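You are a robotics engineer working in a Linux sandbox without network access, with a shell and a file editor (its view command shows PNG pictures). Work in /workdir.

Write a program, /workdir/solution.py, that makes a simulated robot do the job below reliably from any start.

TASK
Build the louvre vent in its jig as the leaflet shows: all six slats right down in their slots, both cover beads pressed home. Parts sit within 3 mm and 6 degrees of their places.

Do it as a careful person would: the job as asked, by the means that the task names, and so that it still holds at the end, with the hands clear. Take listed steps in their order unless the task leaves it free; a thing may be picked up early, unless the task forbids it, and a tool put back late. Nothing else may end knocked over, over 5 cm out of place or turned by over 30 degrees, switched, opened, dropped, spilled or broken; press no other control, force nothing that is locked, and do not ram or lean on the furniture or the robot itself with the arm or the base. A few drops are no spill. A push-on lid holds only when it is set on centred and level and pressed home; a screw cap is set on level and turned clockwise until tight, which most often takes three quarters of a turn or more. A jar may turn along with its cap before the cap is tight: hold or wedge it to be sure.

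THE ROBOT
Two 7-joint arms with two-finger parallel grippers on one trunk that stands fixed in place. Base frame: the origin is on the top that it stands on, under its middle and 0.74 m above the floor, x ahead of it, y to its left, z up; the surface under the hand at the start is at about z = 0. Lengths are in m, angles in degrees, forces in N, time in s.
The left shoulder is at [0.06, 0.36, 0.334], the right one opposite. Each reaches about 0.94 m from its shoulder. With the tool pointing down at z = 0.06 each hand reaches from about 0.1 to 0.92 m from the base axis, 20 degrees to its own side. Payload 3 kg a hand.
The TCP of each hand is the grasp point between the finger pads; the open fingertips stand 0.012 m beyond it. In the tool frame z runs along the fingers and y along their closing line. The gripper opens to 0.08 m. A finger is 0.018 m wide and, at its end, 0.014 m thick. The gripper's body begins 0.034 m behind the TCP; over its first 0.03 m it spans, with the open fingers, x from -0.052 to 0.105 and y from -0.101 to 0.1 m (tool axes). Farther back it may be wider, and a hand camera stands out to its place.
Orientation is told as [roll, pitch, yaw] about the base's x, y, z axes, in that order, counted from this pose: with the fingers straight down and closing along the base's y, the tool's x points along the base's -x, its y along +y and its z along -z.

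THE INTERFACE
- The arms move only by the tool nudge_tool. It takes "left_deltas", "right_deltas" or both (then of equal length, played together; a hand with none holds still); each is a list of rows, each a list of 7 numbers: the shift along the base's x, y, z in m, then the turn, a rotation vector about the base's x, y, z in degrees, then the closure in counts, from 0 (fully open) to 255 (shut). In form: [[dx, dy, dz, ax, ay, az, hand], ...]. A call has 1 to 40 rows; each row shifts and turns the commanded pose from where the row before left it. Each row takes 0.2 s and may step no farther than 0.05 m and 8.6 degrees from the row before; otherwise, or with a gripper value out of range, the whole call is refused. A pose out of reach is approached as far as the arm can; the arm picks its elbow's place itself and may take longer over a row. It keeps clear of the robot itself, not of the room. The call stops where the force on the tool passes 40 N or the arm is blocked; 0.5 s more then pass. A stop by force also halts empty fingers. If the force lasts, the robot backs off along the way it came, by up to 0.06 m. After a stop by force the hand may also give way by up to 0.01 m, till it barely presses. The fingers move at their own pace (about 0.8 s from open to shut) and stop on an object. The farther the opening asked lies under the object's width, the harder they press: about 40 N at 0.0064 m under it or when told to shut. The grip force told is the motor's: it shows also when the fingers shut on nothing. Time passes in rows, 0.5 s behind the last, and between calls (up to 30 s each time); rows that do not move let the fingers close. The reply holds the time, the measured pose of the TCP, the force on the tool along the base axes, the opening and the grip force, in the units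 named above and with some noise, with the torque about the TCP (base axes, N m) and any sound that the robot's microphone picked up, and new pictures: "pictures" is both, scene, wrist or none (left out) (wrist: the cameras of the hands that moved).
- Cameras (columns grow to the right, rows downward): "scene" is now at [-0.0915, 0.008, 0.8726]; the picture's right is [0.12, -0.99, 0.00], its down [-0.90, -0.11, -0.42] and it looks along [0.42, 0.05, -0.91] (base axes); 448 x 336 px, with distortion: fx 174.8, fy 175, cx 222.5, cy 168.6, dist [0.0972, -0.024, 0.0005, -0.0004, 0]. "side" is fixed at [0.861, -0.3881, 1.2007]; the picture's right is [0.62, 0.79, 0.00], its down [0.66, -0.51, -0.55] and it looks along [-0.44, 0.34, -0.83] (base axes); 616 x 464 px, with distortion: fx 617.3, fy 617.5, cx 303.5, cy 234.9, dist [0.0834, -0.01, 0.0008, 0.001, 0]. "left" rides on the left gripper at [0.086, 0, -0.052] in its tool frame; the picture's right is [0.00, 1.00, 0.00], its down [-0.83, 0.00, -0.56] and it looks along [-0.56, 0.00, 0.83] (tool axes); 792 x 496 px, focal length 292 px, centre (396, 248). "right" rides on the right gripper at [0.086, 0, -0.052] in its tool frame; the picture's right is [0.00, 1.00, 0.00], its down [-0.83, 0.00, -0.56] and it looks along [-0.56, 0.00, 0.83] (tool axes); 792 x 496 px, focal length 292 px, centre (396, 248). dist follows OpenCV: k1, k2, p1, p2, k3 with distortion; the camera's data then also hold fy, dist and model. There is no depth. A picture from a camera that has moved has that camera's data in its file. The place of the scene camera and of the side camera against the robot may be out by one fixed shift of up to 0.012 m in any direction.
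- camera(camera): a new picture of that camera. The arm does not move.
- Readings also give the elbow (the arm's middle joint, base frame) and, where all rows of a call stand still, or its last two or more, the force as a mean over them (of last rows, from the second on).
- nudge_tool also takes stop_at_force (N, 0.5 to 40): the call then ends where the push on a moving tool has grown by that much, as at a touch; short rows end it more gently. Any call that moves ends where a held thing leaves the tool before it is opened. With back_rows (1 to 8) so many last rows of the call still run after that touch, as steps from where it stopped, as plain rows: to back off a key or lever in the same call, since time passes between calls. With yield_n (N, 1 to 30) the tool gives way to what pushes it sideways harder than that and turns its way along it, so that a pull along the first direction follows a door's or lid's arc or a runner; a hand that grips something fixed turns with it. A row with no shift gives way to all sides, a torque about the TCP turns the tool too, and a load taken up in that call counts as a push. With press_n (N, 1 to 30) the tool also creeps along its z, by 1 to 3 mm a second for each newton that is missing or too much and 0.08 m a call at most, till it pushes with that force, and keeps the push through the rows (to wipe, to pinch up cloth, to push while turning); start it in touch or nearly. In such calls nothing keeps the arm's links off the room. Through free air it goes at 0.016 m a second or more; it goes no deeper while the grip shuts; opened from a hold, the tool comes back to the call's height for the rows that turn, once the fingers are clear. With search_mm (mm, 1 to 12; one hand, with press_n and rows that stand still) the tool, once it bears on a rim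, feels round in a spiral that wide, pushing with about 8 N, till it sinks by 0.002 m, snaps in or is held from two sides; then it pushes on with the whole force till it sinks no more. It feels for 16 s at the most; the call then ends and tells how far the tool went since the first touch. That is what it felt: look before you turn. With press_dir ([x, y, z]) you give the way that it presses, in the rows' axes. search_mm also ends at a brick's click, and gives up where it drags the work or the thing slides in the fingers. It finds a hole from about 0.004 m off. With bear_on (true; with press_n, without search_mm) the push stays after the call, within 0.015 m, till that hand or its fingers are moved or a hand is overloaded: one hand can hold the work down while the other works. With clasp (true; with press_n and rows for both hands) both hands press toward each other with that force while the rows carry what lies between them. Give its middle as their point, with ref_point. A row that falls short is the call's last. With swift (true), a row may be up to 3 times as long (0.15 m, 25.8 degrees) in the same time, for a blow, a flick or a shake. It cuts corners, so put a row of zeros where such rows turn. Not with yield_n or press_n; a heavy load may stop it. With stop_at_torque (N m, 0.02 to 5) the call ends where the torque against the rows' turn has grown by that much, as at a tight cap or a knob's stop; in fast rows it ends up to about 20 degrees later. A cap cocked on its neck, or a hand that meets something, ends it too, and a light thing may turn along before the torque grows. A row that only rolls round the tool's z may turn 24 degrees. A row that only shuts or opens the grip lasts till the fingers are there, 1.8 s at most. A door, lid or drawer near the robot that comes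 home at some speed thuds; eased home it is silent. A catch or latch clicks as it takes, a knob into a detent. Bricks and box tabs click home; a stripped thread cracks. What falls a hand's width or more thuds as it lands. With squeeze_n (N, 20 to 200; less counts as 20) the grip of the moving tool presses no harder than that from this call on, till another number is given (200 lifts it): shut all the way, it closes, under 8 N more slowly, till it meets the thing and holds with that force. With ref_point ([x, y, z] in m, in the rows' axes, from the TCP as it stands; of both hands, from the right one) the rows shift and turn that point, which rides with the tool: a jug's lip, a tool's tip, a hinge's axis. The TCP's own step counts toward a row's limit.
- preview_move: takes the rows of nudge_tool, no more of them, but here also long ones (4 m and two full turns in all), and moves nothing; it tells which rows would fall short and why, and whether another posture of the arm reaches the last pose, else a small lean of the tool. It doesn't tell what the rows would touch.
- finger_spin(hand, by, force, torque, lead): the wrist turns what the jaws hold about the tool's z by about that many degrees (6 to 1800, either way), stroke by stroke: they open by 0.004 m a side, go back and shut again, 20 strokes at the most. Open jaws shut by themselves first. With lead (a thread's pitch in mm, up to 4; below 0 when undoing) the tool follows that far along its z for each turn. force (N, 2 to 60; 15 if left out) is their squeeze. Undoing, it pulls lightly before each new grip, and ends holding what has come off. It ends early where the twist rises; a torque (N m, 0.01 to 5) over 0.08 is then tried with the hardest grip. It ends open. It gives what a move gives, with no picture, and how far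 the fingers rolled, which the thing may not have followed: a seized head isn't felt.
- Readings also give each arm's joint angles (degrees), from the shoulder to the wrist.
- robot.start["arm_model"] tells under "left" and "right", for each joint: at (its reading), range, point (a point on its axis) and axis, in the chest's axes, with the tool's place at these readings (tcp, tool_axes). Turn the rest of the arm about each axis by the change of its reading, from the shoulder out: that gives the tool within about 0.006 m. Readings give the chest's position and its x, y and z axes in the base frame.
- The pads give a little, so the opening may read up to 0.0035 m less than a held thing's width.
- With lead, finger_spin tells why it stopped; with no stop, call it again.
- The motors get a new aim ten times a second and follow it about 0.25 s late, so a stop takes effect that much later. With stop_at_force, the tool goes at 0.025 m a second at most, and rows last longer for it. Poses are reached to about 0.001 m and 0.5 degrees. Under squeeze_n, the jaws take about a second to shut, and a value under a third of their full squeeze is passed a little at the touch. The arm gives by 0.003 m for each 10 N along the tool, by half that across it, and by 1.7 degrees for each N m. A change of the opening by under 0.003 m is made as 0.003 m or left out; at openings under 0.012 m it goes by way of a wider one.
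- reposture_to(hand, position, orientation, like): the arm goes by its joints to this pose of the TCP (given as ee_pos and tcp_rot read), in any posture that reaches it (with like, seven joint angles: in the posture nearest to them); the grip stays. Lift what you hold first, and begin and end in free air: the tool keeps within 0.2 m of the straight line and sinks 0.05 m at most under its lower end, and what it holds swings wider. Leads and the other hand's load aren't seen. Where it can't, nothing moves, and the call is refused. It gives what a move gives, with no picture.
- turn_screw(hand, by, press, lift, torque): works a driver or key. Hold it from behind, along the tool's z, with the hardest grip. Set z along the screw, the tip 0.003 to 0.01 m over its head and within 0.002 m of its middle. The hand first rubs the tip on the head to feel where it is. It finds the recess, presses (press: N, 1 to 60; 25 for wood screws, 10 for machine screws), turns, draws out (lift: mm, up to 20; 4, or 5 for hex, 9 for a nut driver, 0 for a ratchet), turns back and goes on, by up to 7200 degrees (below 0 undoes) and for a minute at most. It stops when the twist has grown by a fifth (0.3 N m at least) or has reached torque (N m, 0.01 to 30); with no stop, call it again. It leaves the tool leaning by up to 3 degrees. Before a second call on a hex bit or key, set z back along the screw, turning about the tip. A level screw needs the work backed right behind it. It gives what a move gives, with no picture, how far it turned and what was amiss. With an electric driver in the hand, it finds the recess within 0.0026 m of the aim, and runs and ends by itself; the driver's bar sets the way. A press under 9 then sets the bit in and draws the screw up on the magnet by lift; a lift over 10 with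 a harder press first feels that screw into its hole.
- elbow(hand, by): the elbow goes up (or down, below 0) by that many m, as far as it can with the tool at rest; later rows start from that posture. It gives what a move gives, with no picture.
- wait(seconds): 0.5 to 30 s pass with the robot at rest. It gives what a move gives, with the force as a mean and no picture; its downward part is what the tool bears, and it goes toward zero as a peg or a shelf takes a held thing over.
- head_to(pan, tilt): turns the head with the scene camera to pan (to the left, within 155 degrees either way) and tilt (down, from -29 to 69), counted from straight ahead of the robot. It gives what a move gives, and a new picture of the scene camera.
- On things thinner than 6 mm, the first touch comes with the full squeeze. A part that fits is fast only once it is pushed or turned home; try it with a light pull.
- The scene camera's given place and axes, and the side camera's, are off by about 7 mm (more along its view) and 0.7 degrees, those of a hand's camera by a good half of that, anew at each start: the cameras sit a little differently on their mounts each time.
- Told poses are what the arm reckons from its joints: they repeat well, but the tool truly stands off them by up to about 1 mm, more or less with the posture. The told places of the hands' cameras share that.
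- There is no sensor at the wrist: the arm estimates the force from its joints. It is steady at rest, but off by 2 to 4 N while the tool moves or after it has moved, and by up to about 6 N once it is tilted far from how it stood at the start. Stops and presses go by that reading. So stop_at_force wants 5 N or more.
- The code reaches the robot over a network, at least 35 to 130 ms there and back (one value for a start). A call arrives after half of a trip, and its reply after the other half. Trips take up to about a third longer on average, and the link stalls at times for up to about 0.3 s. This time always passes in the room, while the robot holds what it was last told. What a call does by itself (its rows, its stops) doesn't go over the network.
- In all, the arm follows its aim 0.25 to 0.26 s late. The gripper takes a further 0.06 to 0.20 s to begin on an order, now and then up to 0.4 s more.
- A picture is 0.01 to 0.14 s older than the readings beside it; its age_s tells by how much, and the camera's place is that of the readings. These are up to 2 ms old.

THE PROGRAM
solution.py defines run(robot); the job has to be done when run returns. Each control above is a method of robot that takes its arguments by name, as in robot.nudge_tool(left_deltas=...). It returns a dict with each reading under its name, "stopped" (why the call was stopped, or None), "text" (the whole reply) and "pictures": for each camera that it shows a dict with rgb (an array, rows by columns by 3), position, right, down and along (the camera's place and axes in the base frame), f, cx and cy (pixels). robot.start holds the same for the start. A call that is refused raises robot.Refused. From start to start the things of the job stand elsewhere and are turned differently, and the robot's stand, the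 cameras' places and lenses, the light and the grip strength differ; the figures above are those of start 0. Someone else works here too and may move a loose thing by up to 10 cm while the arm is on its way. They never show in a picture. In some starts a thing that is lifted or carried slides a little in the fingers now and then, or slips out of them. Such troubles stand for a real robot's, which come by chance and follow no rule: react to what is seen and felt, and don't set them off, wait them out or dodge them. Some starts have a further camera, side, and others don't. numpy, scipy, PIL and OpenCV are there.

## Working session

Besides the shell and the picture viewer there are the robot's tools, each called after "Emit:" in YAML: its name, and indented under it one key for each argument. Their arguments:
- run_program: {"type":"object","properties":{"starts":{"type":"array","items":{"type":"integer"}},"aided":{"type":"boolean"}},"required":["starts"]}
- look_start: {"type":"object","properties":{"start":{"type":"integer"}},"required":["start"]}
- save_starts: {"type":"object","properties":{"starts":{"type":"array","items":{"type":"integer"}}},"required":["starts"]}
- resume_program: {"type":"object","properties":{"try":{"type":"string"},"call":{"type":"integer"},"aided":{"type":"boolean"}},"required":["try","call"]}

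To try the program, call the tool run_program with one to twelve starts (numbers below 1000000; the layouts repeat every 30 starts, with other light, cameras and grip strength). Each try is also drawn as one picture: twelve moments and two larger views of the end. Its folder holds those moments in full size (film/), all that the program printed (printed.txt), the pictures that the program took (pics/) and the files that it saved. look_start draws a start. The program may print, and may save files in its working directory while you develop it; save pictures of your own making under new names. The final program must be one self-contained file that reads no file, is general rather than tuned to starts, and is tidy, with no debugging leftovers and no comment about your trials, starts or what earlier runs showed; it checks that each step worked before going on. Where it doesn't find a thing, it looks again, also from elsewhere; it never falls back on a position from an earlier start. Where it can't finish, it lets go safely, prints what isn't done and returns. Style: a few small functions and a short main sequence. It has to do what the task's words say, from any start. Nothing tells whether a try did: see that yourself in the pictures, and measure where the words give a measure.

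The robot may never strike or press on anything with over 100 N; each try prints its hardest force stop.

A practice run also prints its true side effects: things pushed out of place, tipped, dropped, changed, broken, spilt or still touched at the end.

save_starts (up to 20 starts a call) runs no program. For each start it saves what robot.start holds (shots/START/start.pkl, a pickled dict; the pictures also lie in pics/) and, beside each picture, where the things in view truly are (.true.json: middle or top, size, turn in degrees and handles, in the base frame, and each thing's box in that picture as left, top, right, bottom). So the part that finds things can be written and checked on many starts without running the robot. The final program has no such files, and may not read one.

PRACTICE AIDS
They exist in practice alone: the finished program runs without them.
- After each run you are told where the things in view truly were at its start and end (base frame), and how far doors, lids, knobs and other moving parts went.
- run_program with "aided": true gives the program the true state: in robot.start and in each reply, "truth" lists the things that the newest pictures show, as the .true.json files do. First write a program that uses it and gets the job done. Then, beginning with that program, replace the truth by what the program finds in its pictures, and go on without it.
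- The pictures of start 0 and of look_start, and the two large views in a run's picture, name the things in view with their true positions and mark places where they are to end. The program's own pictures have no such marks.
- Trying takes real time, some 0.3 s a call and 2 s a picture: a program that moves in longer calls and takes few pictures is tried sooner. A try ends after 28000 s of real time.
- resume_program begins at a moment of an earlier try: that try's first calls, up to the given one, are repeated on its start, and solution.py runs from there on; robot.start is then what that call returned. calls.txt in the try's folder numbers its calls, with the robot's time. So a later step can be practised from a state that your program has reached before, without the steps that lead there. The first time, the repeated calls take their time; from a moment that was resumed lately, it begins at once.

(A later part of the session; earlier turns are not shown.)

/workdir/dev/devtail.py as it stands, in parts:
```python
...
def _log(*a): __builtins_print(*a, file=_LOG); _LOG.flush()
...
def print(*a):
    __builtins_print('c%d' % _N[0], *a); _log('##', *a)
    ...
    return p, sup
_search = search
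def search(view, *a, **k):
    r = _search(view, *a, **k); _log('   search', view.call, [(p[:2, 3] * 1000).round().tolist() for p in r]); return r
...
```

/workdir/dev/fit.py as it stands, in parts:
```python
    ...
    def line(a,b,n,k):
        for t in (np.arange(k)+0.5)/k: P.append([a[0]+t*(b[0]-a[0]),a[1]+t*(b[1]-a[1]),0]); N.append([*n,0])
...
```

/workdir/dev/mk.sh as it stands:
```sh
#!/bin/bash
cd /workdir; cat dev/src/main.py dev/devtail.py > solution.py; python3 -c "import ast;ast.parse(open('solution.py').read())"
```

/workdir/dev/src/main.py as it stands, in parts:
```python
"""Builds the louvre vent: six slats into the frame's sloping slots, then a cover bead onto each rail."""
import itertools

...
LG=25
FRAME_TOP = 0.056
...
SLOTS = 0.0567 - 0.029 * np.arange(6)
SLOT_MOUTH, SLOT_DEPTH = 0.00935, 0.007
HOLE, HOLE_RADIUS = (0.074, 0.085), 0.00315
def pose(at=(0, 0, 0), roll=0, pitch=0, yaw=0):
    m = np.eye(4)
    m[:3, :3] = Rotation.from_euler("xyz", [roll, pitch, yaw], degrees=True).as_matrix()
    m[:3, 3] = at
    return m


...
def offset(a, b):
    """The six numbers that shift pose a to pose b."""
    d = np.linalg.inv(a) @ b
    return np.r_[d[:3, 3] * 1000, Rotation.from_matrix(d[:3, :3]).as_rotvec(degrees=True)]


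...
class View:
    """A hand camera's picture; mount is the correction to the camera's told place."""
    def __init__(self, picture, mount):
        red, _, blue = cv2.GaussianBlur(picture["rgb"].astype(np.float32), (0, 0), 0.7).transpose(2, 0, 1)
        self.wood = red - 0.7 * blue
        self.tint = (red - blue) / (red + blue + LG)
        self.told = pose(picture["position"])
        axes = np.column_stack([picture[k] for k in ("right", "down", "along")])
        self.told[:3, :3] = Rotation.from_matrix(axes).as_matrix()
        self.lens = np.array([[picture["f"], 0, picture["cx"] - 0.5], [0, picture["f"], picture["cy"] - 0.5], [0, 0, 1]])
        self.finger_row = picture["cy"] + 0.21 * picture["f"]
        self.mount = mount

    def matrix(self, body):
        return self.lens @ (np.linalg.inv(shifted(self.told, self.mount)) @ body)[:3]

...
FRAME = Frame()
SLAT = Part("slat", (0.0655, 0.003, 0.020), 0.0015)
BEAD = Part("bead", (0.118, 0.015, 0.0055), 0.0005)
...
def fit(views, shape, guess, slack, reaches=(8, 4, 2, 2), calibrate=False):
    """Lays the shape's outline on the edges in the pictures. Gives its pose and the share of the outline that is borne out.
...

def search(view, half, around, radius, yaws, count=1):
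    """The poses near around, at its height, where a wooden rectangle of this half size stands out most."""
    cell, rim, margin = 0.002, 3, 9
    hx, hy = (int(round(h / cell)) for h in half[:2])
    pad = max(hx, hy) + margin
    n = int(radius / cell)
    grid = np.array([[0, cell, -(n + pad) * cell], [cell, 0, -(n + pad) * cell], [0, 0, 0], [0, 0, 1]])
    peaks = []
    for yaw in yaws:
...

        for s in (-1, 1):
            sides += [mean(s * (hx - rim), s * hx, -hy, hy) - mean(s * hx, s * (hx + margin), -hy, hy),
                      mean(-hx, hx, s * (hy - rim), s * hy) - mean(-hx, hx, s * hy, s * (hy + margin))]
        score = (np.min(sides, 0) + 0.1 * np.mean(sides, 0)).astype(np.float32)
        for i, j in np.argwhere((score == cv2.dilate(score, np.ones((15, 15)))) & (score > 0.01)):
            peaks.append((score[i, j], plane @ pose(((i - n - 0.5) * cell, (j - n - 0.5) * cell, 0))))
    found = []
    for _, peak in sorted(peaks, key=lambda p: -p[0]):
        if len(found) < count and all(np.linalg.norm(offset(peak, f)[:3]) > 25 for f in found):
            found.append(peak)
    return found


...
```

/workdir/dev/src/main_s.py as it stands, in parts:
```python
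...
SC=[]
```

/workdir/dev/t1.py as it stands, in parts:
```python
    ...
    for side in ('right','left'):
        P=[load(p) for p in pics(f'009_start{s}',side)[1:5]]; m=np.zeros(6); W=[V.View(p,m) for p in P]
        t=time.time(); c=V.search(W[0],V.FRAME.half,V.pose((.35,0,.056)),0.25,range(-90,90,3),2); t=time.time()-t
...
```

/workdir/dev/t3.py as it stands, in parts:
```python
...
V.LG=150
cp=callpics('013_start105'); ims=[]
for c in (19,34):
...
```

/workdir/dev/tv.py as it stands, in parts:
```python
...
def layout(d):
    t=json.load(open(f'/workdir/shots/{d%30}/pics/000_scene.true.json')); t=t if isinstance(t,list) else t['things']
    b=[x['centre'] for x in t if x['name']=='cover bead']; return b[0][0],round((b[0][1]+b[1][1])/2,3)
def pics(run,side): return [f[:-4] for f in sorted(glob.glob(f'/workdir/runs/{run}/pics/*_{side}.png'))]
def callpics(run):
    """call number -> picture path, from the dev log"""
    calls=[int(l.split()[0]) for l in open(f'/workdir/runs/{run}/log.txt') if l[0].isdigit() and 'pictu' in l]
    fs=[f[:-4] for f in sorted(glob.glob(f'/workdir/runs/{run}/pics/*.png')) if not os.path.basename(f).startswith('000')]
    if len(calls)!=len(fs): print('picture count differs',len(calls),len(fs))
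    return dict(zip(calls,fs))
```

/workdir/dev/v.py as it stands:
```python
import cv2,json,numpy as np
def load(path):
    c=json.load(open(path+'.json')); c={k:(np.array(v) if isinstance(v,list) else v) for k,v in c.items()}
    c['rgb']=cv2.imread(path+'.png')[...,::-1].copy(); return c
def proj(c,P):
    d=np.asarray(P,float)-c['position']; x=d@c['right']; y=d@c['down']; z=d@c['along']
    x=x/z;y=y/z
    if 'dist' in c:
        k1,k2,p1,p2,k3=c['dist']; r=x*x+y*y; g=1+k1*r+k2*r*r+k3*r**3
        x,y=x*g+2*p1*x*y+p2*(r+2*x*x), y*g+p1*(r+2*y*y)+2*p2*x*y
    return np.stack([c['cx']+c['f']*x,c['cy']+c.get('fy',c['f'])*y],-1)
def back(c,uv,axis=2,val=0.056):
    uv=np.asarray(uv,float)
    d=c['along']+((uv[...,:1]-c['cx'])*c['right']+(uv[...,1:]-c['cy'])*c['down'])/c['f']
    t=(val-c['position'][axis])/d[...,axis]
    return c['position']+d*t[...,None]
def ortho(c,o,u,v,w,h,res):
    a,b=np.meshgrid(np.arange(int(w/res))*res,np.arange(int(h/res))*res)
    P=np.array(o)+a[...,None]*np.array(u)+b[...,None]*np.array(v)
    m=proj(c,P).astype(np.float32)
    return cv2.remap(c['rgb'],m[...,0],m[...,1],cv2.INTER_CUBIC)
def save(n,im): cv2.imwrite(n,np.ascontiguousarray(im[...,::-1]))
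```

```bash
cd /workdir; sed -n 80,120p dev/stats_tail.py; for s in 100 101 102 103 104 105 106 107 108 109 110 111; do echo "== $s"; grep -i -E "snap|pop|thud|click|^##" runs/010_start$s/log.txt | cut -c1-60,150-300; done
```

```text
        for dy in (0.07,-0.07):
            A.go(c+[0,dy,0.04],r,grip=255,hold=2)
            A.go(c+[0,dy,0.028],r)
            o=A.go(A.p,r,hold=14,press_n=28,press_dir=[0,0,-1],tag='press')
            A.go(c+[0,dy,0.04],r)
        A.go(A.p+[0,0,0.08])
        A.go([fx+0.03,fy,0.2],P)
        park(A,sg)
== 100
## f 0.36 0.02
== 101
## f 0.36 0.07
## LOST louvre slat 1 lift at [0.36  0.315 0.123] near [0.36
## slid 3 [-0.1  0.  -3.4] -90.0 31 [0.057, 0.094]
## slid 5 [ 0.9 -0.1 -4. ] -90.0 31 [0.056, 0.095]
## slid bead 1 [ 1.  -0.7  0.1] -90.0 1 [0.061, 0.083]
## LOST cover bead -1 lift at [ 0.34  -0.301  0.11 ] near [0
== 102
## f 0.36 0.07
## slid 5 [ 1.3 -0.1 -2.3] -90.0 31 [0.058, 0.095]
== 103
## f 0.36 -0.08
== 104
## f 0.36 0.12
## LOST cover bead -1 lift at [ 0.34  -0.251  0.11 ] near [0
== 105
## f 0.31 0.02
== 106
## f 0.31 0.02
## slid 3 [ 0.7 -0.4 -3.3] -90.0 31 [0.057, 0.096]
## LOST cover bead 1 lift at [0.29  0.39  0.105] near [0.307
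## slid bead -1 [ 1.7 -0.4 -3.5] 90.0 2 [0.054, 0.081]
== 107
## f 0.36 0.07
## LOST louvre slat 2 lift at [0.359 0.365 0.123] near [0.36
## LOST louvre slat 3 lift at [ 0.359 -0.125  0.125] near [0
## LOST cover bead 1 lift at [0.339 0.438 0.108] near [0.359
== 108
## f 0.36 -0.08
## slid 3 [ 0.8 -0.3 -2.4] -90.0 31 [0.059, 0.096]
## slid bead 1 [ 0.6 -0.7  1.1] -91.0 1 [0.061, 0.084]
== 109
## f 0.31 0.02
== 110
## f 0.36 0.12
## LOST louvre slat 0 lift at [0.36  0.315 0.125] near [0.36
## slid bead 1 [ 0.9 -0.1 -2.8] -90.0 3 [0.054, 0.085]
== 111
## f 0.31 0.02
```

```bash
cd /workdir; grep -h -o -i -E "heard.*" runs/*/log.txt runs/*/printed.txt runs/*/calls.txt | cut -c1-100 | sort | uniq -c | sort -rn | head -20; cat dev/kin.py | head -60
```

```text
      1 heard: snap
      1 heard: pop
import numpy as np,pickle
from scipy.spatial.transform import Rotation as Rot
from scipy.optimize import least_squares
np.set_printoptions(suppress=True,linewidth=200,precision=3)
S=pickle.load(open('/workdir/shots/1/start.pkl','rb'))
R0=np.diag([-1.,1.,-1.])
def fk(side,q):
    m=S['arm_model'][side]; R=np.eye(3); t=np.array([0,0,.334]); pts=[]
    for a,p,d in zip(m['axis'],m['point'],np.radians(np.array(q)-m['at'])):
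        p=np.array(p); pts.append(R@p+t)
        r=Rot.from_rotvec(np.array(a)*d).as_matrix(); t=t+R@(p-r@p); R=R@r
    return R@m['tcp']+t, R@np.array(m['tool_axes']).T@R0, np.array(pts)
def ik(side,p,r,q0,fix=None):
    lo,hi=np.array(S['arm_model'][side]['range']).T
    def f(q):
        a,b,_=fk(side,q); return np.r_[(a-p)*1000,Rot.from_matrix(b@r.as_matrix().T).as_rotvec(degrees=True)*5,(q-q0)*0.002, [] if fix is None else [(q[fix[0]]-fix[1])]]
    s=least_squares(f,np.clip(q0,lo+1,hi-1),bounds=(lo,hi)); return s.x,np.linalg.norm(s.fun[:6])
if __name__=='__main__':
    for q in ([-46,-50,106,129,37,67,32],[-54,-24,99,171,78,25,-31],[-67,-36,128,120,14,66,51],[-20,-12,41,166,20,24,3]):
        p,R,pts=fk('left',q); print(q,p,'elbow',pts[3],'wrist',pts[5])
    for tgt in ([.31,.265,.067],[.31,.365,.067],[.31,.365,.12],[.31,.415,.067]):
      print(tgt)
      for sg in (1,-1):
        q=np.array([-54*sg,-24,99*sg,171,78*sg,25,-31*sg])
        for q5 in (30,45,60,75,90,105):
            q,e=ik('left',np.array(tgt),Rot.identity(),q,(4,sg*q5)); pts=fk('left',q)[2]
            print('  ',q.round(),round(e,1),'elbow',pts[3],'wrist',pts[5])
```

```bash
cd /workdir; grep -i -B3 -A3 -E "heard" runs/011_start105/printed.txt runs/011_start105/log.txt 2>/dev/null | cut -c1-330 | head -40; cat dev/exp_tail.py | head -50
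```

```text
runs/011_start105/log.txt-the left tool went since the first touch: [0.0007, -0.0002, -0.0014]
runs/011_start105/log.txt-chest position: [0.0001, 0.0, 0.334]
runs/011_start105/log.txt-chest axes: [[1.0, 0.0, 0.0], [0.0, 1.0, 0.0], [0.0, 0.0, 1.0]]
runs/011_start105/log.txt:heard: snap
runs/011_start105/log.txt-stopped in row 5 (left hand): it sank and bears again, or is held from two sides; the commanded pose is now the measured one
runs/011_start105/log.txt-l  t 70.8 [0.3851 0.0213 0.0813] err [-0.5  0.3 -0.7] [-0.1 -0.5 -0.1] F [-3.6, -0.3, -4.7] op 0.0296 31.4 [ 29  22  21 130 -30  50 -16]   
runs/011_start105/log.txt-l  t 72.0 [0.3846 0.0216 0.0887] err [ 0.4 -0.3 -0.8] [0.1 0.  0.1] F [-2.4, 0.7, -4.5] op 0.0296 31.1 [ 28  22  22 130 -29  51 -17]   
--
runs/011_start105/log.txt-the left tool went since the first touch: [-0.0004, 0.0, 0.001]
runs/011_start105/log.txt-chest position: [0.0001, 0.0, 0.334]
runs/011_start105/log.txt-chest axes: [[1.0, 0.0, 0.0001], [0.0, 1.0, 0.0], [-0.0001, 0.0, 1.0]]
runs/011_start105/log.txt:heard: pop
runs/011_start105/log.txt-l  t 151.4 [0.3836 0.0207 0.0832] err [-0.4  1.1 -2.1] [ 0.1 -0.1 -0.5] F [0.6, 0.5, 0.2] op 0.0296 31.4 [ 27  22  22 130 -28  50 -20]   
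runs/011_start105/log.txt-l  t 152.5 [0.3832 0.0218 0.0887] err [-1.2 -0.1  0.2] [ 0.   0.1 -0.5] F [-3.3, 2.2, -0.5] op 0.0296 30.9 [ 27  21  22 130 -27  50 -21]   
runs/011_start105/log.txt-[('louvre frame', [0.309, 0.021, 0.038], -90.0), ('louvre vent kit board', [0.31, 0.02, 0.018], -90.0)]
import io,contextlib,sys,re
LOG=open('log.txt','w')
def say(*a): print(*a,file=OUT); print('##',*a,file=LOG)
def run(robot):
    global OUT
    OUT=sys.stdout
    with contextlib.redirect_stdout(LOG): run2(robot)
    LOG.flush()
def run2(robot):
    L=Arm(robot,'left'); R=Arm(robot,'right')
    b=[t['centre'] for t in robot.start['truth'] if t['name']=='cover bead']
    fx,fy=b[0][0],(b[0][1]+b[1][1])/2
    L.go([0.45,0.42,0.35]); R.go([0.45,-0.42,0.35])
    A,sg=L,1
    by=fy+sg*0.37; pit=rpy(0,22,0)
    A.go([0.36,by,0.2],pit,grip=80)
    A.go([fx,by,0.11],pit,hold=1,pictures='wrist')
    A.fine([fx,by,0.0457],pit)
    o=A.go(A.p,grip=255,tag='grip',pictures='wrist'); off=A.p[0]-fx
    o=A.go([fx,by,0.11],step=0.01,hold=2,tag='lifted',pictures='wrist')
    A.go([fx,fy+sg*0.1,0.13],pit)
    c=np.array([fx+sg*0.074,fy,0.056]); end=c+[0,-off,0.0457-0.033]
    A.go(end+[0,0,0.05],rpy(0,22,-90),hold=1,pictures='wrist')
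    for i,(dx,dy,dw) in enumerate([(0,0,0),(.7,0,0),(-.7,0,0),(0,.7,0),(0,-.7,0),(1.5,0,0),(-1.5,0,0),(0,1.5,0),(0,-1.5,0),(0,0,.6),(0,0,-.6),(0,0,1.2),(0,0,-1.2),(2,2,0),(-2,1,.8),(1,-2,-.8)]):
        r=rpy(0,22,-90+dw); e=end+[dx/1000,dy/1000,0]
        A.go(e+[0,0,0.016],r); A.go(e+[0,0,0.015],r)
        o=A.fine(e+[0,0,0.014],r,tag='pre',pictures='wrist' if i==0 else 'none')
        def st(o): return '%s yaw %.1f F %s T %s'%(((A.p-end)*1000).round(1),o['left_tcp_rot'][2]+90,o['left_ft_force'],o['left_torque'])
        o=A.go(e+[0,0,0.004],r,step=0.001,stop_at_force=5,tag='in')
        say((dx,dy,dw),st(o),'STOP' if o['stopped'] else '')
        if A.p[2]-end[2]>0.006:
            t=o['time_s']
            o=robot.nudge_tool(left_deltas=[[0,0,0,0,0,0,255]]*5,press_n=8,press_dir=[0,0,-1],search_mm=4); A.read(o)
            say('   search',round(o['time_s']-t,1),st(o),(o['stopped'] or '')[:200]); print(o['text'])
        A.go(A.p+[0,0,0.012],step=0.004)
        o=A.go([A.p[0],A.p[1],end[2]+0.02],step=0.004,pictures='wrist')
        t=[t for t in o['truth'] if t['name']=='cover bead' and t['centre'][2]>0.05]
        print([(q['name'],q['centre'],q['yaw']) for q in o['truth'] if 'frame' in q['name'] or 'board' in q['name']])
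        if t: print(((t[0]['centre']-A.p)*1000).round(1),t[0]['yaw'],t[0]['tilt'])
```

```bash
cd /workdir/dev; cp src/main.py src/main_v1.py; python3 - <<'EOF'
s=open('src/main.py').read()
head=s[:s.index('def search(')]
head=head.replace('LG=25\n','').replace('red + blue + LG','red + blue + 150')
tail='''def search(view, half, around, reach, yaws, count=1):
    """The poses within reach (x, y) of around, at its height, where a wooden rectangle of this half size stands out most."""
    cell, rim, margin = 0.002, 3, 9
    hx, hy = (int(round(h / cell)) for h in half[:2])
    pad = max(hx, hy) + margin
    n = int(max(reach) / cell)
    grid = np.array([[0, cell, -(n + pad) * cell], [cell, 0, -(n + pad) * cell], [0, 0, 0], [0, 0, 1]])

    def mean(x0, x1, y0, y1):
        (x0, x1), (y0, y1) = sorted((x0, x1)), sorted((y0, y1))
        s = [sums[pad + i:pad + i + 2 * n + 1, pad + j:pad + j + 2 * n + 1] for i in (x0, x1) for j in (y0, y1)]
        return (s[0] - s[1] - s[2] + s[3]) / ((x1 - x0) * (y1 - y0))

    peaks = []
    for yaw in yaws:
        plane = around @ pose(yaw=yaw)
        sums = cv2.integral(cv2.warpPerspective(view.tint, view.matrix(plane) @ grid, (2 * (n + pad) + 1,) * 2,
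                                                flags=cv2.INTER_LINEAR | cv2.WARP_INVERSE_MAP, borderMode=cv2.BORDER_REPLICATE))
        sides = [mean(s * (hx - rim), s * hx, -hy, hy) - mean(s * hx, s * (hx + margin), -hy, hy) for s in (-1, 1)]
        sides += [mean(0, end, s * (hy - rim), s * hy) - mean(0, end, s * hy, s * (hy + margin)) for s in (-1, 1) for end in (-hx, hx)]
        score = (np.min(sides, 0) + 0.1 * np.mean(sides, 0)).astype(np.float32)
        for i, j in np.argwhere((score == cv2.dilate(score, np.ones((15, 15)))) & (score > 0.01)):
            peaks.append((score[i, j], plane @ pose(((i - n - 0.5) * cell, (j - n - 0.5) * cell, 0))))
    found = []
    for _, peak in sorted(peaks, key=lambda p: -p[0]):
        apart = all(np.linalg.norm(offset(peak, f)[:3]) > 25 for f in found)
        if len(found) < count and apart and np.all(np.abs(offset(around, peak)[:2]) < 1000 * np.array(reach)):
            found.append(peak)
    return found


BOARD_TOP = -0.036
SLAT_REST, BEAD_REST = BOARD_TOP + 0.023, BOARD_TOP + 0.0175
BEAD_TIPPED = 34
SLAT_GRIP, BEAD_GRIP = pose((0, 0, 0.023), pitch=17), pose((0, 0, 0.0115), pitch=20)
FINGERTIPS = pose((0, 0, 0.0146), pitch=10)
CAMERA = (-0.086, 0, 0.052)
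TRIES = 6


class Trouble(Exception):
    """A step has not worked out."""


def raised(m, height):
    return pose((0, 0, height)) @ m


def heading(m):
    return np.degrees(np.arctan2(m[1, 0], m[0, 0]))


def level(m, toward=0):
    """The pose set level, and turned end for end if that brings its yaw nearer to toward."""
    return pose(m[:3, 3], yaw=toward + (heading(m) - toward + 90) % 180 - 90)


class Hand:
    def __init__(self, robot, side):
        self.robot, self.side, self.sign = robot, side, 1 if side == "left" else -1
        self.mount = np.zeros(6)
        self.closure = 0
        self.held_width, self.taken_at = 0, None
        self.snapped = False
        self.read(robot.start)

    def read(self, reply):
        self.reply = reply
        self.pose = pose(reply[self.side + "_ee_pos"], *reply[self.side + "_tcp_rot"])
        self.opening = reply[self.side + "_opening"]
        self.snapped |= any(line.startswith("heard") and "snap" in line for line in reply["text"].splitlines())

    def send(self, rows, **options):
        """Plays the rows and tells whether something stopped them."""
        self.read(self.robot.nudge_tool(**{self.side + "_deltas": [[*map(float, r), self.closure] for r in rows]}, **options))
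        if self.held_width and self.opening < self.held_width / 2:
            self.held_width = 0
            raise Trouble("the part slipped out of the fingers")
        return bool(self.reply["stopped"])

    def rest(self, rows=1, **options):
        return self.send([[0] * 6] * rows, **options)

    def step(self, target, pace=0.04, rest=0, **options):
        shift = target[:3, 3] - self.pose[:3, 3]
        turn = Rotation.from_matrix(target[:3, :3] @ self.pose[:3, :3].T).as_rotvec(degrees=True)
        n = int(min(36, max(np.linalg.norm(shift) / pace, np.linalg.norm(turn) / 8) + 1))
        return self.send([np.r_[shift, turn] / n] * n + [[0] * 6] * rest, **options)

    def miss(self, target):
        """How far (mm) the tool, or a point a few cm from it, is off the target."""
        d = offset(self.pose, target)
        return max(np.linalg.norm(d[:3]), np.linalg.norm(d[3:]))

    def move(self, target, within=3.0, **options):
        for _ in range(3):
            if self.step(target, **options):
                raise Trouble(f"the {self.side} hand was stopped on its way")
            if self.miss(target) < within:
                return
        if self.miss(target) > 3:
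            raise Trouble(f"the {self.side} hand does not reach its aim")

    def rise(self, height):
        self.move(raised(self.pose, height), pace=0.01)

    def view(self):
        self.rest(2, pictures="wrist")
        return View(self.reply["pictures"][self.side], self.mount)

    def view_from(self, target):
        self.move(target, rest=2, pictures="wrist")
        return View(self.reply["pictures"][self.side], self.mount)

    def look(self, spot, distance):
        """A picture from this far along the spot's z, with the spot well clear of the fingers."""
        return self.view_from(spot @ pose((0, 0, distance), pitch=20) @ np.linalg.inv(pose(CAMERA)))

    def shut(self, width=0):
        """Shuts the fingers and tells whether they have met a part of this width."""
        self.closure = 255
        self.rest()
        self.held_width = width if abs(self.opening - width) < 0.004 else 0
        return self.held_width > 0

    def let_go(self):
        self.held_width, self.closure = 0, int(255 * max(0, 1 - (self.opening + 0.015) / 0.08))
        self.rest()

    def take(self, grasp, width):
        self.closure = int(255 * (1 - (width + 0.02) / 0.08))
        self.move(raised(grasp, 0.04), rest=2)
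        self.move(grasp, within=0.8, pace=0.004, stop_at_force=10)
        if not self.shut(width):
            self.let_go()
            raise Trouble("the fingers did not close on the part")
        self.taken_at = self.pose
        self.rise(0.065)

    def set_down(self, place):
        self.move(raised(place, 0.065))
        self.move(raised(place, 0.02), within=0.8, pace=0.01)
        self.step(raised(place, -0.001), pace=0.002, stop_at_force=6)
        self.let_go()
        self.rise(0.065)

    def withdraw(self):
        """Gets clear of the work, and takes what is held back to where it came from."""
        with contextlib.suppress(Trouble):
            self.step(raised(self.pose, max(0.02, FRAME_TOP + 0.07 - self.pose[2, 3])), pace=0.01)
            if self.held_width:
                self.set_down(self.taken_at)

    def park(self):
        home = pose((0.42, 0.44 * self.sign, 0.34), pitch=17)
        if self.miss(home) > 10:
            self.step(raised(self.pose, max(0, 0.33 - self.pose[2, 3])))
            self.step(home)


def find_frame(hand):
    for place in ((0.35, 0), (0.35, 0.2 * hand.sign), (0.35, -0.2 * hand.sign), (0.5, 0)):
        around = pose((*place, FRAME_TOP))
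        for rough in search(hand.look(around, 0.38), FRAME.half, around, (0.15, 0.3), range(-90, 90, 3), count=2):
            view = hand.look(rough, 0.32)
            for guess in search(view, FRAME.half, rough, (0.03, 0.03), range(-4, 5)):
                fits = [fit([view], FRAME, guess @ pose(yaw=yaw), [8, 8, 12, 0.3, 0.3, 2], (12, 8, 4, 2, 2)) for yaw in (0, 180)]
                frame, support = max(fits, key=lambda f: f[1])
                if support > 0.6:
                    return frame, view
    raise Trouble("the frame is not to be seen")


def calibrate(hand):
    """Finds the frame, and how the hand's camera sits on its mount, from views turned and tilted about the frame."""
    def refit():
        flat = pose((*frame[:2, 3], FRAME_TOP), yaw=heading(frame))
        return fit(views, FRAME, flat, [8, 8, 1, 0.1, 0.1, 2], (14, 8, 4, 2, 2), calibrate=True)

    hand.mount[:] = 0
    frame, view = find_frame(hand)
    views, s = [view], hand.sign
    frame, support = refit()
    for turn in (pose((0, 0.12 * s, 0.02)), pose((0, 0, 0.02), yaw=-30 * s), pose(yaw=-90 * s), pose(roll=28)):
        views.append(hand.look(level(frame) @ turn, 0.2))
        frame, support = refit()
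    if support < 0.6:
        raise Trouble(f"the {hand.side} camera's views of the frame do not agree")
    return frame


def refresh(frame, view):
    """Follows the frame, which has some play in its jig."""
    found, support = fit([view], FRAME, frame, [2, 2, 1, 0.03, 0.03, 0.5], (12, 6, 3, 2))
    if support > 0.35:
        frame[:] = found


def find_slat(hand, frame):
    for side, distance in ((hand.sign, 0.2), (hand.sign, 0.3), (-hand.sign, 0.25)):
        around = level(frame) @ pose((0, 0.25 * side, SLAT_REST + 0.018))
        found = search(hand.look(around, distance), SLAT.half, around, (0.04, 0.1), range(-9, 10, 3), count=4)
        for rough in sorted(found, key=lambda g: abs(offset(frame, g)[1])):
            view = hand.look(rough, 0.15)
            for guess in search(view, SLAT.half, rough, (0.016, 0.016), range(-3, 4)):
                slat, support = fit([view], SLAT, raised(guess, -0.018), [3, 3, 1, 0.5, 0.3, 2])
                if support > 0.6:
                    return slat
    raise Trouble("no upright slat is to be seen")


def slat_in_slot(frame, slot, proud=0):
    return frame @ pose((0, SLOTS[slot], 0), roll=45) @ pose((0, 0, proud - 0.0238))


def slat_at_mouth(frame, slot, back):
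    """A slat leaning less than its slot, back by this much from where its edge wedges in the slot's mouth."""
    lean = 31
    skew = np.radians(45 - lean)
    wedge = 0.0015 + (SLOT_MOUTH * np.sqrt(0.5) - 2 * SLAT.half[1] * np.cos(skew)) / np.sin(skew)
    lip = np.array([0, SLOTS[slot] + SLOT_MOUTH / 2, 0]) + back * np.sqrt(0.5) * np.array([0, -1, 1])
    return frame @ pose(lip, roll=lean) @ pose((0, -SLAT.half[1], SLAT.half[2] - wedge))


def holding(goal, grip):
    """The hand's pose that brings a part, held with this grip, to the goal."""
    return (goal if goal[0, 0] > 0 else goal @ pose(yaw=180)) @ grip


def look_at_slot(hand, frame, slot):
    """How far the slat in the slot stands proud at its higher end, or None if the slot is empty."""
    view = hand.look(level(frame @ pose((0, SLOTS[slot], 0))), 0.18)
    refresh(frame, view)
    fits = [fit([view], SLAT, slat_in_slot(frame, slot, proud), [0.1, 0.1, 3, 0.1, 2, 0.1], (4, 2, 2)) for proud in np.arange(0, 0.036, 0.004)]
    slat, support = max(fits, key=lambda f: f[1])
    off = offset(slat_in_slot(frame, slot), slat)
    return off[2] / 1000 + SLAT.half[0] * abs(np.radians(off[4])) if support > 0.25 else None


def insert_slat(hand, frame, slot):
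    """Sets a slat's lower edge in the slot's mouth and lets it slide down."""
    hand.take(level(find_slat(hand, frame) @ pose((0, 0, 0.018))) @ pose((0, 0, -0.018)) @ SLAT_GRIP, 2 * SLAT.half[1])
    grip = SLAT_GRIP
    for dx, dy in ((0, 0), (0, 0), (0.001, 0), (-0.001, 0), (0, 0.001), (0, -0.001)):
        view = hand.view_from(pose((0.014, 0, 0.012)) @ holding(slat_at_mouth(frame, slot, 0.016), grip))
        refresh(frame, view)
        slat, _ = fit([view], SLAT, hand.pose @ np.linalg.inv(SLAT_GRIP), [2, 2, 0.7, 0.3, 0.3, 1], (10, 5, 2, 2))
        grip = np.linalg.inv(slat) @ hand.pose
        before, mouth = (pose((dx, dy + 0.0003, 0)) @ holding(slat_at_mouth(frame, slot, back), grip) for back in (0.016, 0))
        hand.move(before, within=0.7, pace=0.01)
        if not hand.step(mouth, pace=0.001, stop_at_force=6) or hand.miss(mouth) < 3:
            hand.let_go()
            hand.rest(2)
            if not hand.shut(2 * SLAT.half[1]):
                return hand.rise(0.03)
        hand.move(before, pace=0.004)
    raise Trouble("the slat does not enter its slot")


def push_slat(hand, frame, slot, proud):
    """Pushes the slat down along its slot with the shut fingertips."""
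    start, end = (level(slat_in_slot(frame, slot, p) @ pose((0, 0.003, SLAT.half[2] + 0.001))) @ FINGERTIPS for p in (proud + 0.01, -0.002))
    hand.shut()
    hand.move(raised(start, 0.02))
    hand.move(start, within=1, pace=0.01)
    hand.step(end, pace=0.0015, stop_at_force=10)
    hand.rise(0.03)


def fit_slat(hand, frame, slot):
    proud = look_at_slot(hand, frame, slot)
    if proud is None:
        insert_slat(hand, frame, slot)
        proud = look_at_slot(hand, frame, slot)
    if proud is not None and proud > 0.0018:
        push_slat(hand, frame, slot, proud)
        proud = look_at_slot(hand, frame, slot)
    if proud is None or proud > 0.0018:
        raise Trouble("the slat is not down in its slot")


def find_bead(hand, frame):
    for side, distance in ((hand.sign, 0.3), (hand.sign, 0.38), (-hand.sign, 0.35)):
        around = level(frame) @ pose((0, 0.33 * side, BEAD_REST + 0.004))
        for guess in search(hand.look(around, distance), BEAD.half, around, (0.11, 0.16), range(-90, 90, 2), count=2):
            views = [hand.look(guess @ pose((0, aside, 0)), 0.28) for aside in (0.1, -0.1, 0)]
            rests = [pose((0, 0, -0.004))] + [pose((0, 0, -0.0085), roll=s * BEAD_TIPPED) for s in (-1, 1)]
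            bead, support = max((fit(views, BEAD, guess @ rest, [4, 4, 2, 2, 1, 2]) for rest in rests), key=lambda f: f[1])
            if support > 0.6:
                return bead
    raise Trouble("no loose bead is to be seen")


def bead_on_rail(hand, frame, rail):
    return level(frame @ pose((rail * HOLE[0], 0, BEAD.half[2]), yaw=90), -90 * hand.sign)


def place_bead(hand, frame, rail):
    """Sets a bead on the rail with both dowels in their holes."""
    def held(view):
        return fit([view], BEAD, hand.pose @ np.linalg.inv(grip), [0.1, 2, 3, 0.1, 2, 1], (10, 5, 2, 2))[0]

    hand.take(level(find_bead(hand, frame)) @ BEAD_GRIP, 2 * BEAD.half[1])
    hand.move(level(frame) @ pose((0, 0.12 * hand.sign, 0.06)) @ BEAD_GRIP)
    hand.snapped, grip = False, BEAD_GRIP
    for _ in range(TRIES):
        view = hand.view_from(raised(bead_on_rail(hand, frame, rail), 0.022) @ grip)
        refresh(frame, view)
        grip = np.linalg.inv(held(view)) @ hand.pose
        home = bead_on_rail(hand, frame, rail)
        hand.move(raised(home, 0.012) @ grip, within=0.4, pace=0.004)
        hand.step(raised(home, 0.002) @ grip, pace=0.001, stop_at_force=5)
        if offset(home, hand.pose @ np.linalg.inv(grip))[2] > 3.5:
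            hand.rest(5, press_n=8, press_dir=[0, 0, -1], search_mm=3)
        off = offset(home, held(hand.view()))
        if hand.snapped or off[2] + 1000 * HOLE[1] * abs(np.radians(off[4])) < 5:
            hand.let_go()
            return hand.rise(0.035)
        hand.rise(0.012)
    raise Trouble("the bead's dowels do not find their holes")


def press_bead(hand, frame, rail):
    """Presses the bead home over each dowel."""
    hand.shut()
    for along in (0.07, -0.07):
        touch = bead_on_rail(hand, frame, rail) @ pose((along, 0, BEAD.half[2])) @ FINGERTIPS
        hand.move(raised(touch, 0.015))
        hand.step(raised(touch, -0.002), pace=0.0015, stop_at_force=6)
        hand.rest(12, press_n=30, press_dir=[0, 0, -1])
        hand.rise(0.02)
    if not hand.snapped:
        raise Trouble("the bead has not snapped home")


def keep_trying(step, hand, *args):
    for _ in range(TRIES):
        try:
            return step(hand, *args)
        except (Trouble, hand.robot.Refused) as trouble:
            print(f"{step.__name__}: {trouble}")
            hand.withdraw()
    raise Trouble(f"{step.__name__} has failed {TRIES} times")


def run(robot):
    left, right = Hand(robot, "left"), Hand(robot, "right")
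    other, frames = {left: right, right: left}, {}
    to_do = [(f"slat {slot + 1}", fit_slat, left if slot < 3 else right, slot) for slot in range(6)]
    for name, hand, rail in (("far", left, 1), ("near", right, -1)):
        to_do += [(f"placing the {name} bead", place_bead, hand, rail), (f"pressing the {name} bead", press_bead, hand, rail)]
    try:
        right.park()
        for hand in (right, left):
            other[hand].park()
            frames[hand] = keep_trying(calibrate, hand)
        while to_do:
            _, step, hand, place = to_do[0]
            other[hand].park()
            keep_trying(step, hand, frames[hand], place)
            to_do.pop(0)
    except Trouble as trouble:
        print(f"Stopped, as {trouble}. Not done: {', '.join(name for name, *_ in to_do)}.")
    left.park()
    right.park()
'''
open('src/main.py','w').write(head.replace('import itertools','import contextlib\nimport itertools')+tail)
EOF
cat > t2.py <<'EOF'
from tv import *
src=open('src/main.py').read().replace("for _, peak in sorted(peaks","for sc, peak in sorted(peaks").replace("            found.append(peak)","            found.append(peak); SC.append(round(float(sc),3))")+"\nSC=[]\n"
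import types; V=types.ModuleType('V'); exec(src,V.__dict__)
def S(view,half,around,rad,yaws,n,true):
    V.SC.clear(); r=V.search(view,half,around,rad,yaws,n)
    return ' '.join('%s:%s'%(sc,V.offset(true,p)[[0,1]].round().astype(int).tolist()) for sc,p in zip(V.SC,r))
if __name__=='__main__':
  for s in (2,3,7,13,14,28):
    fx,fy=layout(s); true=V.pose((fx,fy,.056))
    for side,sg,i in (('right',-1,5),('left',1,5)):
        P=[load(p) for p in pics(f'009_start{s}',side)[1:7]]; W=[V.View(p,np.zeros(6)) for p in P]
        print(s,side[0],'F',S(W[0],V.FRAME.half,V.pose((.35,0,.056)),(0.15,0.3),range(-90,90,3),2,true),'| B',S(W[0],V.BEAD.half,V.pose((fx,fy+sg*.33,.042)),(0.11,0.16),range(-90,90,2),2,true),'| S',S(W[4],V.SLAT.half,V.pose((fx,fy+sg*.25,.061)),(0.04,0.1),range(-9,10,3),5,true))
  cp=callpics('013_start105'); true=V.pose((.31,.02,.056))
  for c in (19,34): print(S(V.View(load(cp[c]),np.zeros(6)),V.SLAT.half,V.pose((.31,.27,.061)),(0.04,0.1),range(-9,10,3),5,true))
EOF
python3 t2.py
```

```text
2 r F 0.137:[-3, 1] 0.029:[54, -271] | B 0.047:[-59, -364] 0.046:[-5, -367] | S 0.072:[-3, -193] 0.065:[-3, -285] 0.035:[36, -285] 0.033:[28, -338] 0.031:[-33, -333]
2 l F 0.128:[-3, -1] 0.036:[-1, 125] | B 0.045:[0, 365] 0.026:[-81, 377] | S 0.073:[-3, 193] 0.053:[-1, 287] 0.027:[25, 285] 0.019:[26, 344] 0.016:[-29, 346]
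3 r F 0.113:[5, 1] 0.016:[65, -270] | B 0.065:[5, -371] 0.02:[-84, -370] | S 0.087:[3, -195] 0.056:[5, -292] 0.02:[34, -292]
3 l F 0.122:[-3, -5] 0.04:[1, 121] | B 0.027:[-4, 357] 0.022:[2, 396] | S 0.088:[-1, 191] 0.055:[-1, 285] 0.026:[33, 286] 0.022:[-36, 343] 0.021:[-5, 241]
7 r F 0.123:[1, -1] 0.02:[65, -270] | B 0.046:[-54, -365] 0.033:[2, -367] | S 0.064:[3, -195] 0.056:[3, -288] 0.026:[35, -290] 0.02:[26, -340] 0.019:[-31, -341]
7 l F 0.093:[-1, 3] 0.027:[-1, 151] | B 0.085:[1, 381] 0.025:[-12, 437] | S 0.081:[3, 197] 0.052:[-4, 299] 0.026:[37, 301] 0.015:[-37, 249] 0.012:[-5, 252]
13 r F 0.113:[1, 3] 0.023:[-67, 316] | B 0.077:[-1, -369] 0.02:[44, -245] | S 0.068:[3, -191] 0.065:[-1, -287] 0.027:[37, -289] 0.024:[34, -337] 0.02:[-33, -337]
13 l F 0.112:[-3, -5] 0.039:[-5, 121] | B 0.027:[-85, 426] 0.02:[2, 391] | S 0.056:[-3, 191] 0.042:[-3, 285] 0.026:[-33, 339] 0.023:[23, 283] 0.019:[27, 340]
14 r F 0.106:[1, -1] 0.014:[46, -176] | B 0.08:[5, -381] 0.019:[-92, -382] | S 0.076:[1, -195] 0.053:[1, -293] 0.02:[-5, -251] 0.012:[37, -347] 0.01:[6, -345]
14 l F 0.103:[7, -1] 0.02:[38, -21] | B 0.071:[1, 377] 0.022:[4, 415] | S 0.081:[11, 193] 0.054:[2, 243] 0.046:[3, 293] 0.012:[-31, 245] 0.011:[-34, 296]
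28 r F 0.126:[1, 3] 0.029:[-55, 326] | B 0.066:[4, -367] 0.02:[-84, -365] | S 0.074:[1, -193] 0.055:[-1, -287] 0.024:[31, -290] 0.021:[-5, -245] 0.015:[38, -339]
28 l F 0.127:[3, 5] 0.028:[-43, 333] | B 0.071:[5, 377] 0.035:[-46, 376] | S 0.082:[1, 197] 0.047:[3, 295] 0.025:[38, 297] 0.024:[39, 199] 0.013:[-31, 247]
0.078:[-5, 199] 0.074:[-5, 295] 0.072:[-5, 247]
0.074:[-5, 295] 0.073:[-5, 247]
```

```bash
cd /workdir/dev; python3 - <<'EOF'
s=open('devtail.py').read()
s=s.replace("""_search = search
""","""_las = look_at_slot
def look_at_slot(hand, frame, slot):
    global _log
    keep = _log; lines = []; _log = lambda *a: (lines.append(a) if a[0] == '   fit' and a[1] == 'slat' else keep(*a))
    try: r = _las(hand, frame, slot)
    finally: _log = keep
    best = max(lines, key=lambda a: a[3])
    _log('   SLOT', slot, 'proud', None if r is None else round(r * 1000, 1), 'sups', ' '.join(a[3][4:] for a in lines), best[-2])
    return r
_search = search
""")
open('devtail.py','w').write(s)
EOF
./mk.sh
```

```text
(no output)
```

Emit:
run_program:
  starts: [105,101]
  aided: true

```text
start 105: the program ran to its end; ended at 536 s after 252 calls; force stops 0; side effects: none; picture: runs/014_start105/film.png
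truly, at the start (base frame, m): louvre slat middle [0.31, 0.215, 0.043], turned -90.0 degrees; louvre slat middle [0.31, 0.265, 0.043], turned -90.0 degrees; louvre slat middle [0.31, 0.315, 0.043], turned -90.0 degrees; louvre slat middle [0.31, -0.175, 0.043], turned -90.0 degrees; louvre slat middle [0.31, -0.225, 0.043], turned -90.0 degrees; louvre slat middle [0.31, -0.275, 0.043], turned -90.0 degrees; cover bead middle [0.31, -0.35, 0.033], turned 0.0 degrees; cover bead middle [0.31, 0.39, 0.033], turned 0.0 degrees; louvre vent leaflet middle [0.569, -0.016, 0.133], turned -87.0 degrees; louvre frame middle [0.31, 0.02, 0.038], turned -90.0 degrees; louvre vent kit board middle [0.31, 0.02, 0.018], turned -90.0 degrees
truly, at the end (base frame, m): louvre slat middle [0.31, 0.094, 0.039], turned -90.0 degrees; louvre slat middle [0.31, 0.065, 0.039], turned -90.0 degrees; louvre slat middle [0.31, 0.036, 0.039], turned -90.0 degrees; louvre slat middle [0.31, 0.007, 0.039], turned -90.0 degrees; louvre slat middle [0.31, -0.022, 0.039], turned -90.0 degrees; louvre slat middle [0.31, -0.051, 0.039], turned -90.0 degrees; cover bead middle [0.236, 0.02, 0.057], turned 90.0 degrees; cover bead middle [0.384, 0.02, 0.057], turned -90.0 degrees; blue buffing cloth middle [0.301, 0.555, 0.018], its own corners [[0.192, 0.526, 0.001], [0.3, 0.552, 0.001], [0.421, 0.622, 0.001], [0.324, 0.491, 0.001]], 26% lying open
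c180 place_bead: the bead's dowels do not find their holes

start 101: the program ran to its end; ended at 459 s after 284 calls; force stops 0; side effects: none; picture: runs/014_start101/film.png
truly, at the start (base frame, m): louvre slat middle [0.36, 0.265, 0.043], turned -90.0 degrees; louvre slat middle [0.36, 0.315, 0.043], turned -90.0 degrees; louvre slat middle [0.36, 0.365, 0.043], turned -90.0 degrees; louvre slat middle [0.36, -0.125, 0.043], turned -90.0 degrees; louvre slat middle [0.36, -0.175, 0.043], turned -90.0 degrees; louvre slat middle [0.36, -0.225, 0.043], turned -90.0 degrees; cover bead middle [0.36, -0.3, 0.033], turned 0.0 degrees; cover bead middle [0.36, 0.44, 0.033], turned 0.0 degrees; louvre vent leaflet middle [0.636, 0.035, 0.133], turned -94.0 degrees; louvre frame middle [0.36, 0.07, 0.038], turned -90.0 degrees; louvre vent kit board middle [0.36, 0.07, 0.018], turned -90.0 degrees
truly, at the end (base frame, m): louvre slat middle [0.36, 0.143, 0.039], turned -90.0 degrees; louvre slat middle [0.367, 0.107, 0.043], turned 0.0 degrees; louvre slat middle [0.367, 0.105, 0.049], turned 0.0 degrees; louvre slat middle [0.37, -0.125, 0.043], turned -90.0 degrees; louvre slat middle [0.36, -0.175, 0.043], turned -90.0 degrees; louvre slat middle [0.36, -0.225, 0.043], turned -90.0 degrees; cover bead middle [0.36, -0.3, 0.033], turned 0.0 degrees; cover bead middle [0.36, 0.44, 0.033], turned 0.0 degrees; blue buffing cloth middle [0.351, 0.605, 0.018], its own corners [[0.242, 0.576, 0.001], [0.35, 0.602, 0.001], [0.471, 0.672, 0.001], [0.374, 0.541, 0.001]], 26% lying open
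c74 fit_slat: the slat is not down in its slot
c96 fit_slat: the slat is not down in its slot
c136 fit_slat: the slat does not enter its slot
c185 fit_slat: the slat does not enter its slot
c230 fit_slat: the slat does not enter its slot
c274 fit_slat: the slat does not enter its slot
c282 Stopped, as fit_slat has failed 6 times. Not done: slat 2, slat 3, slat 4, slat 5, slat 6, placing the far bead, pressing the far bead, placing the near bead, pressing the near bead.
```

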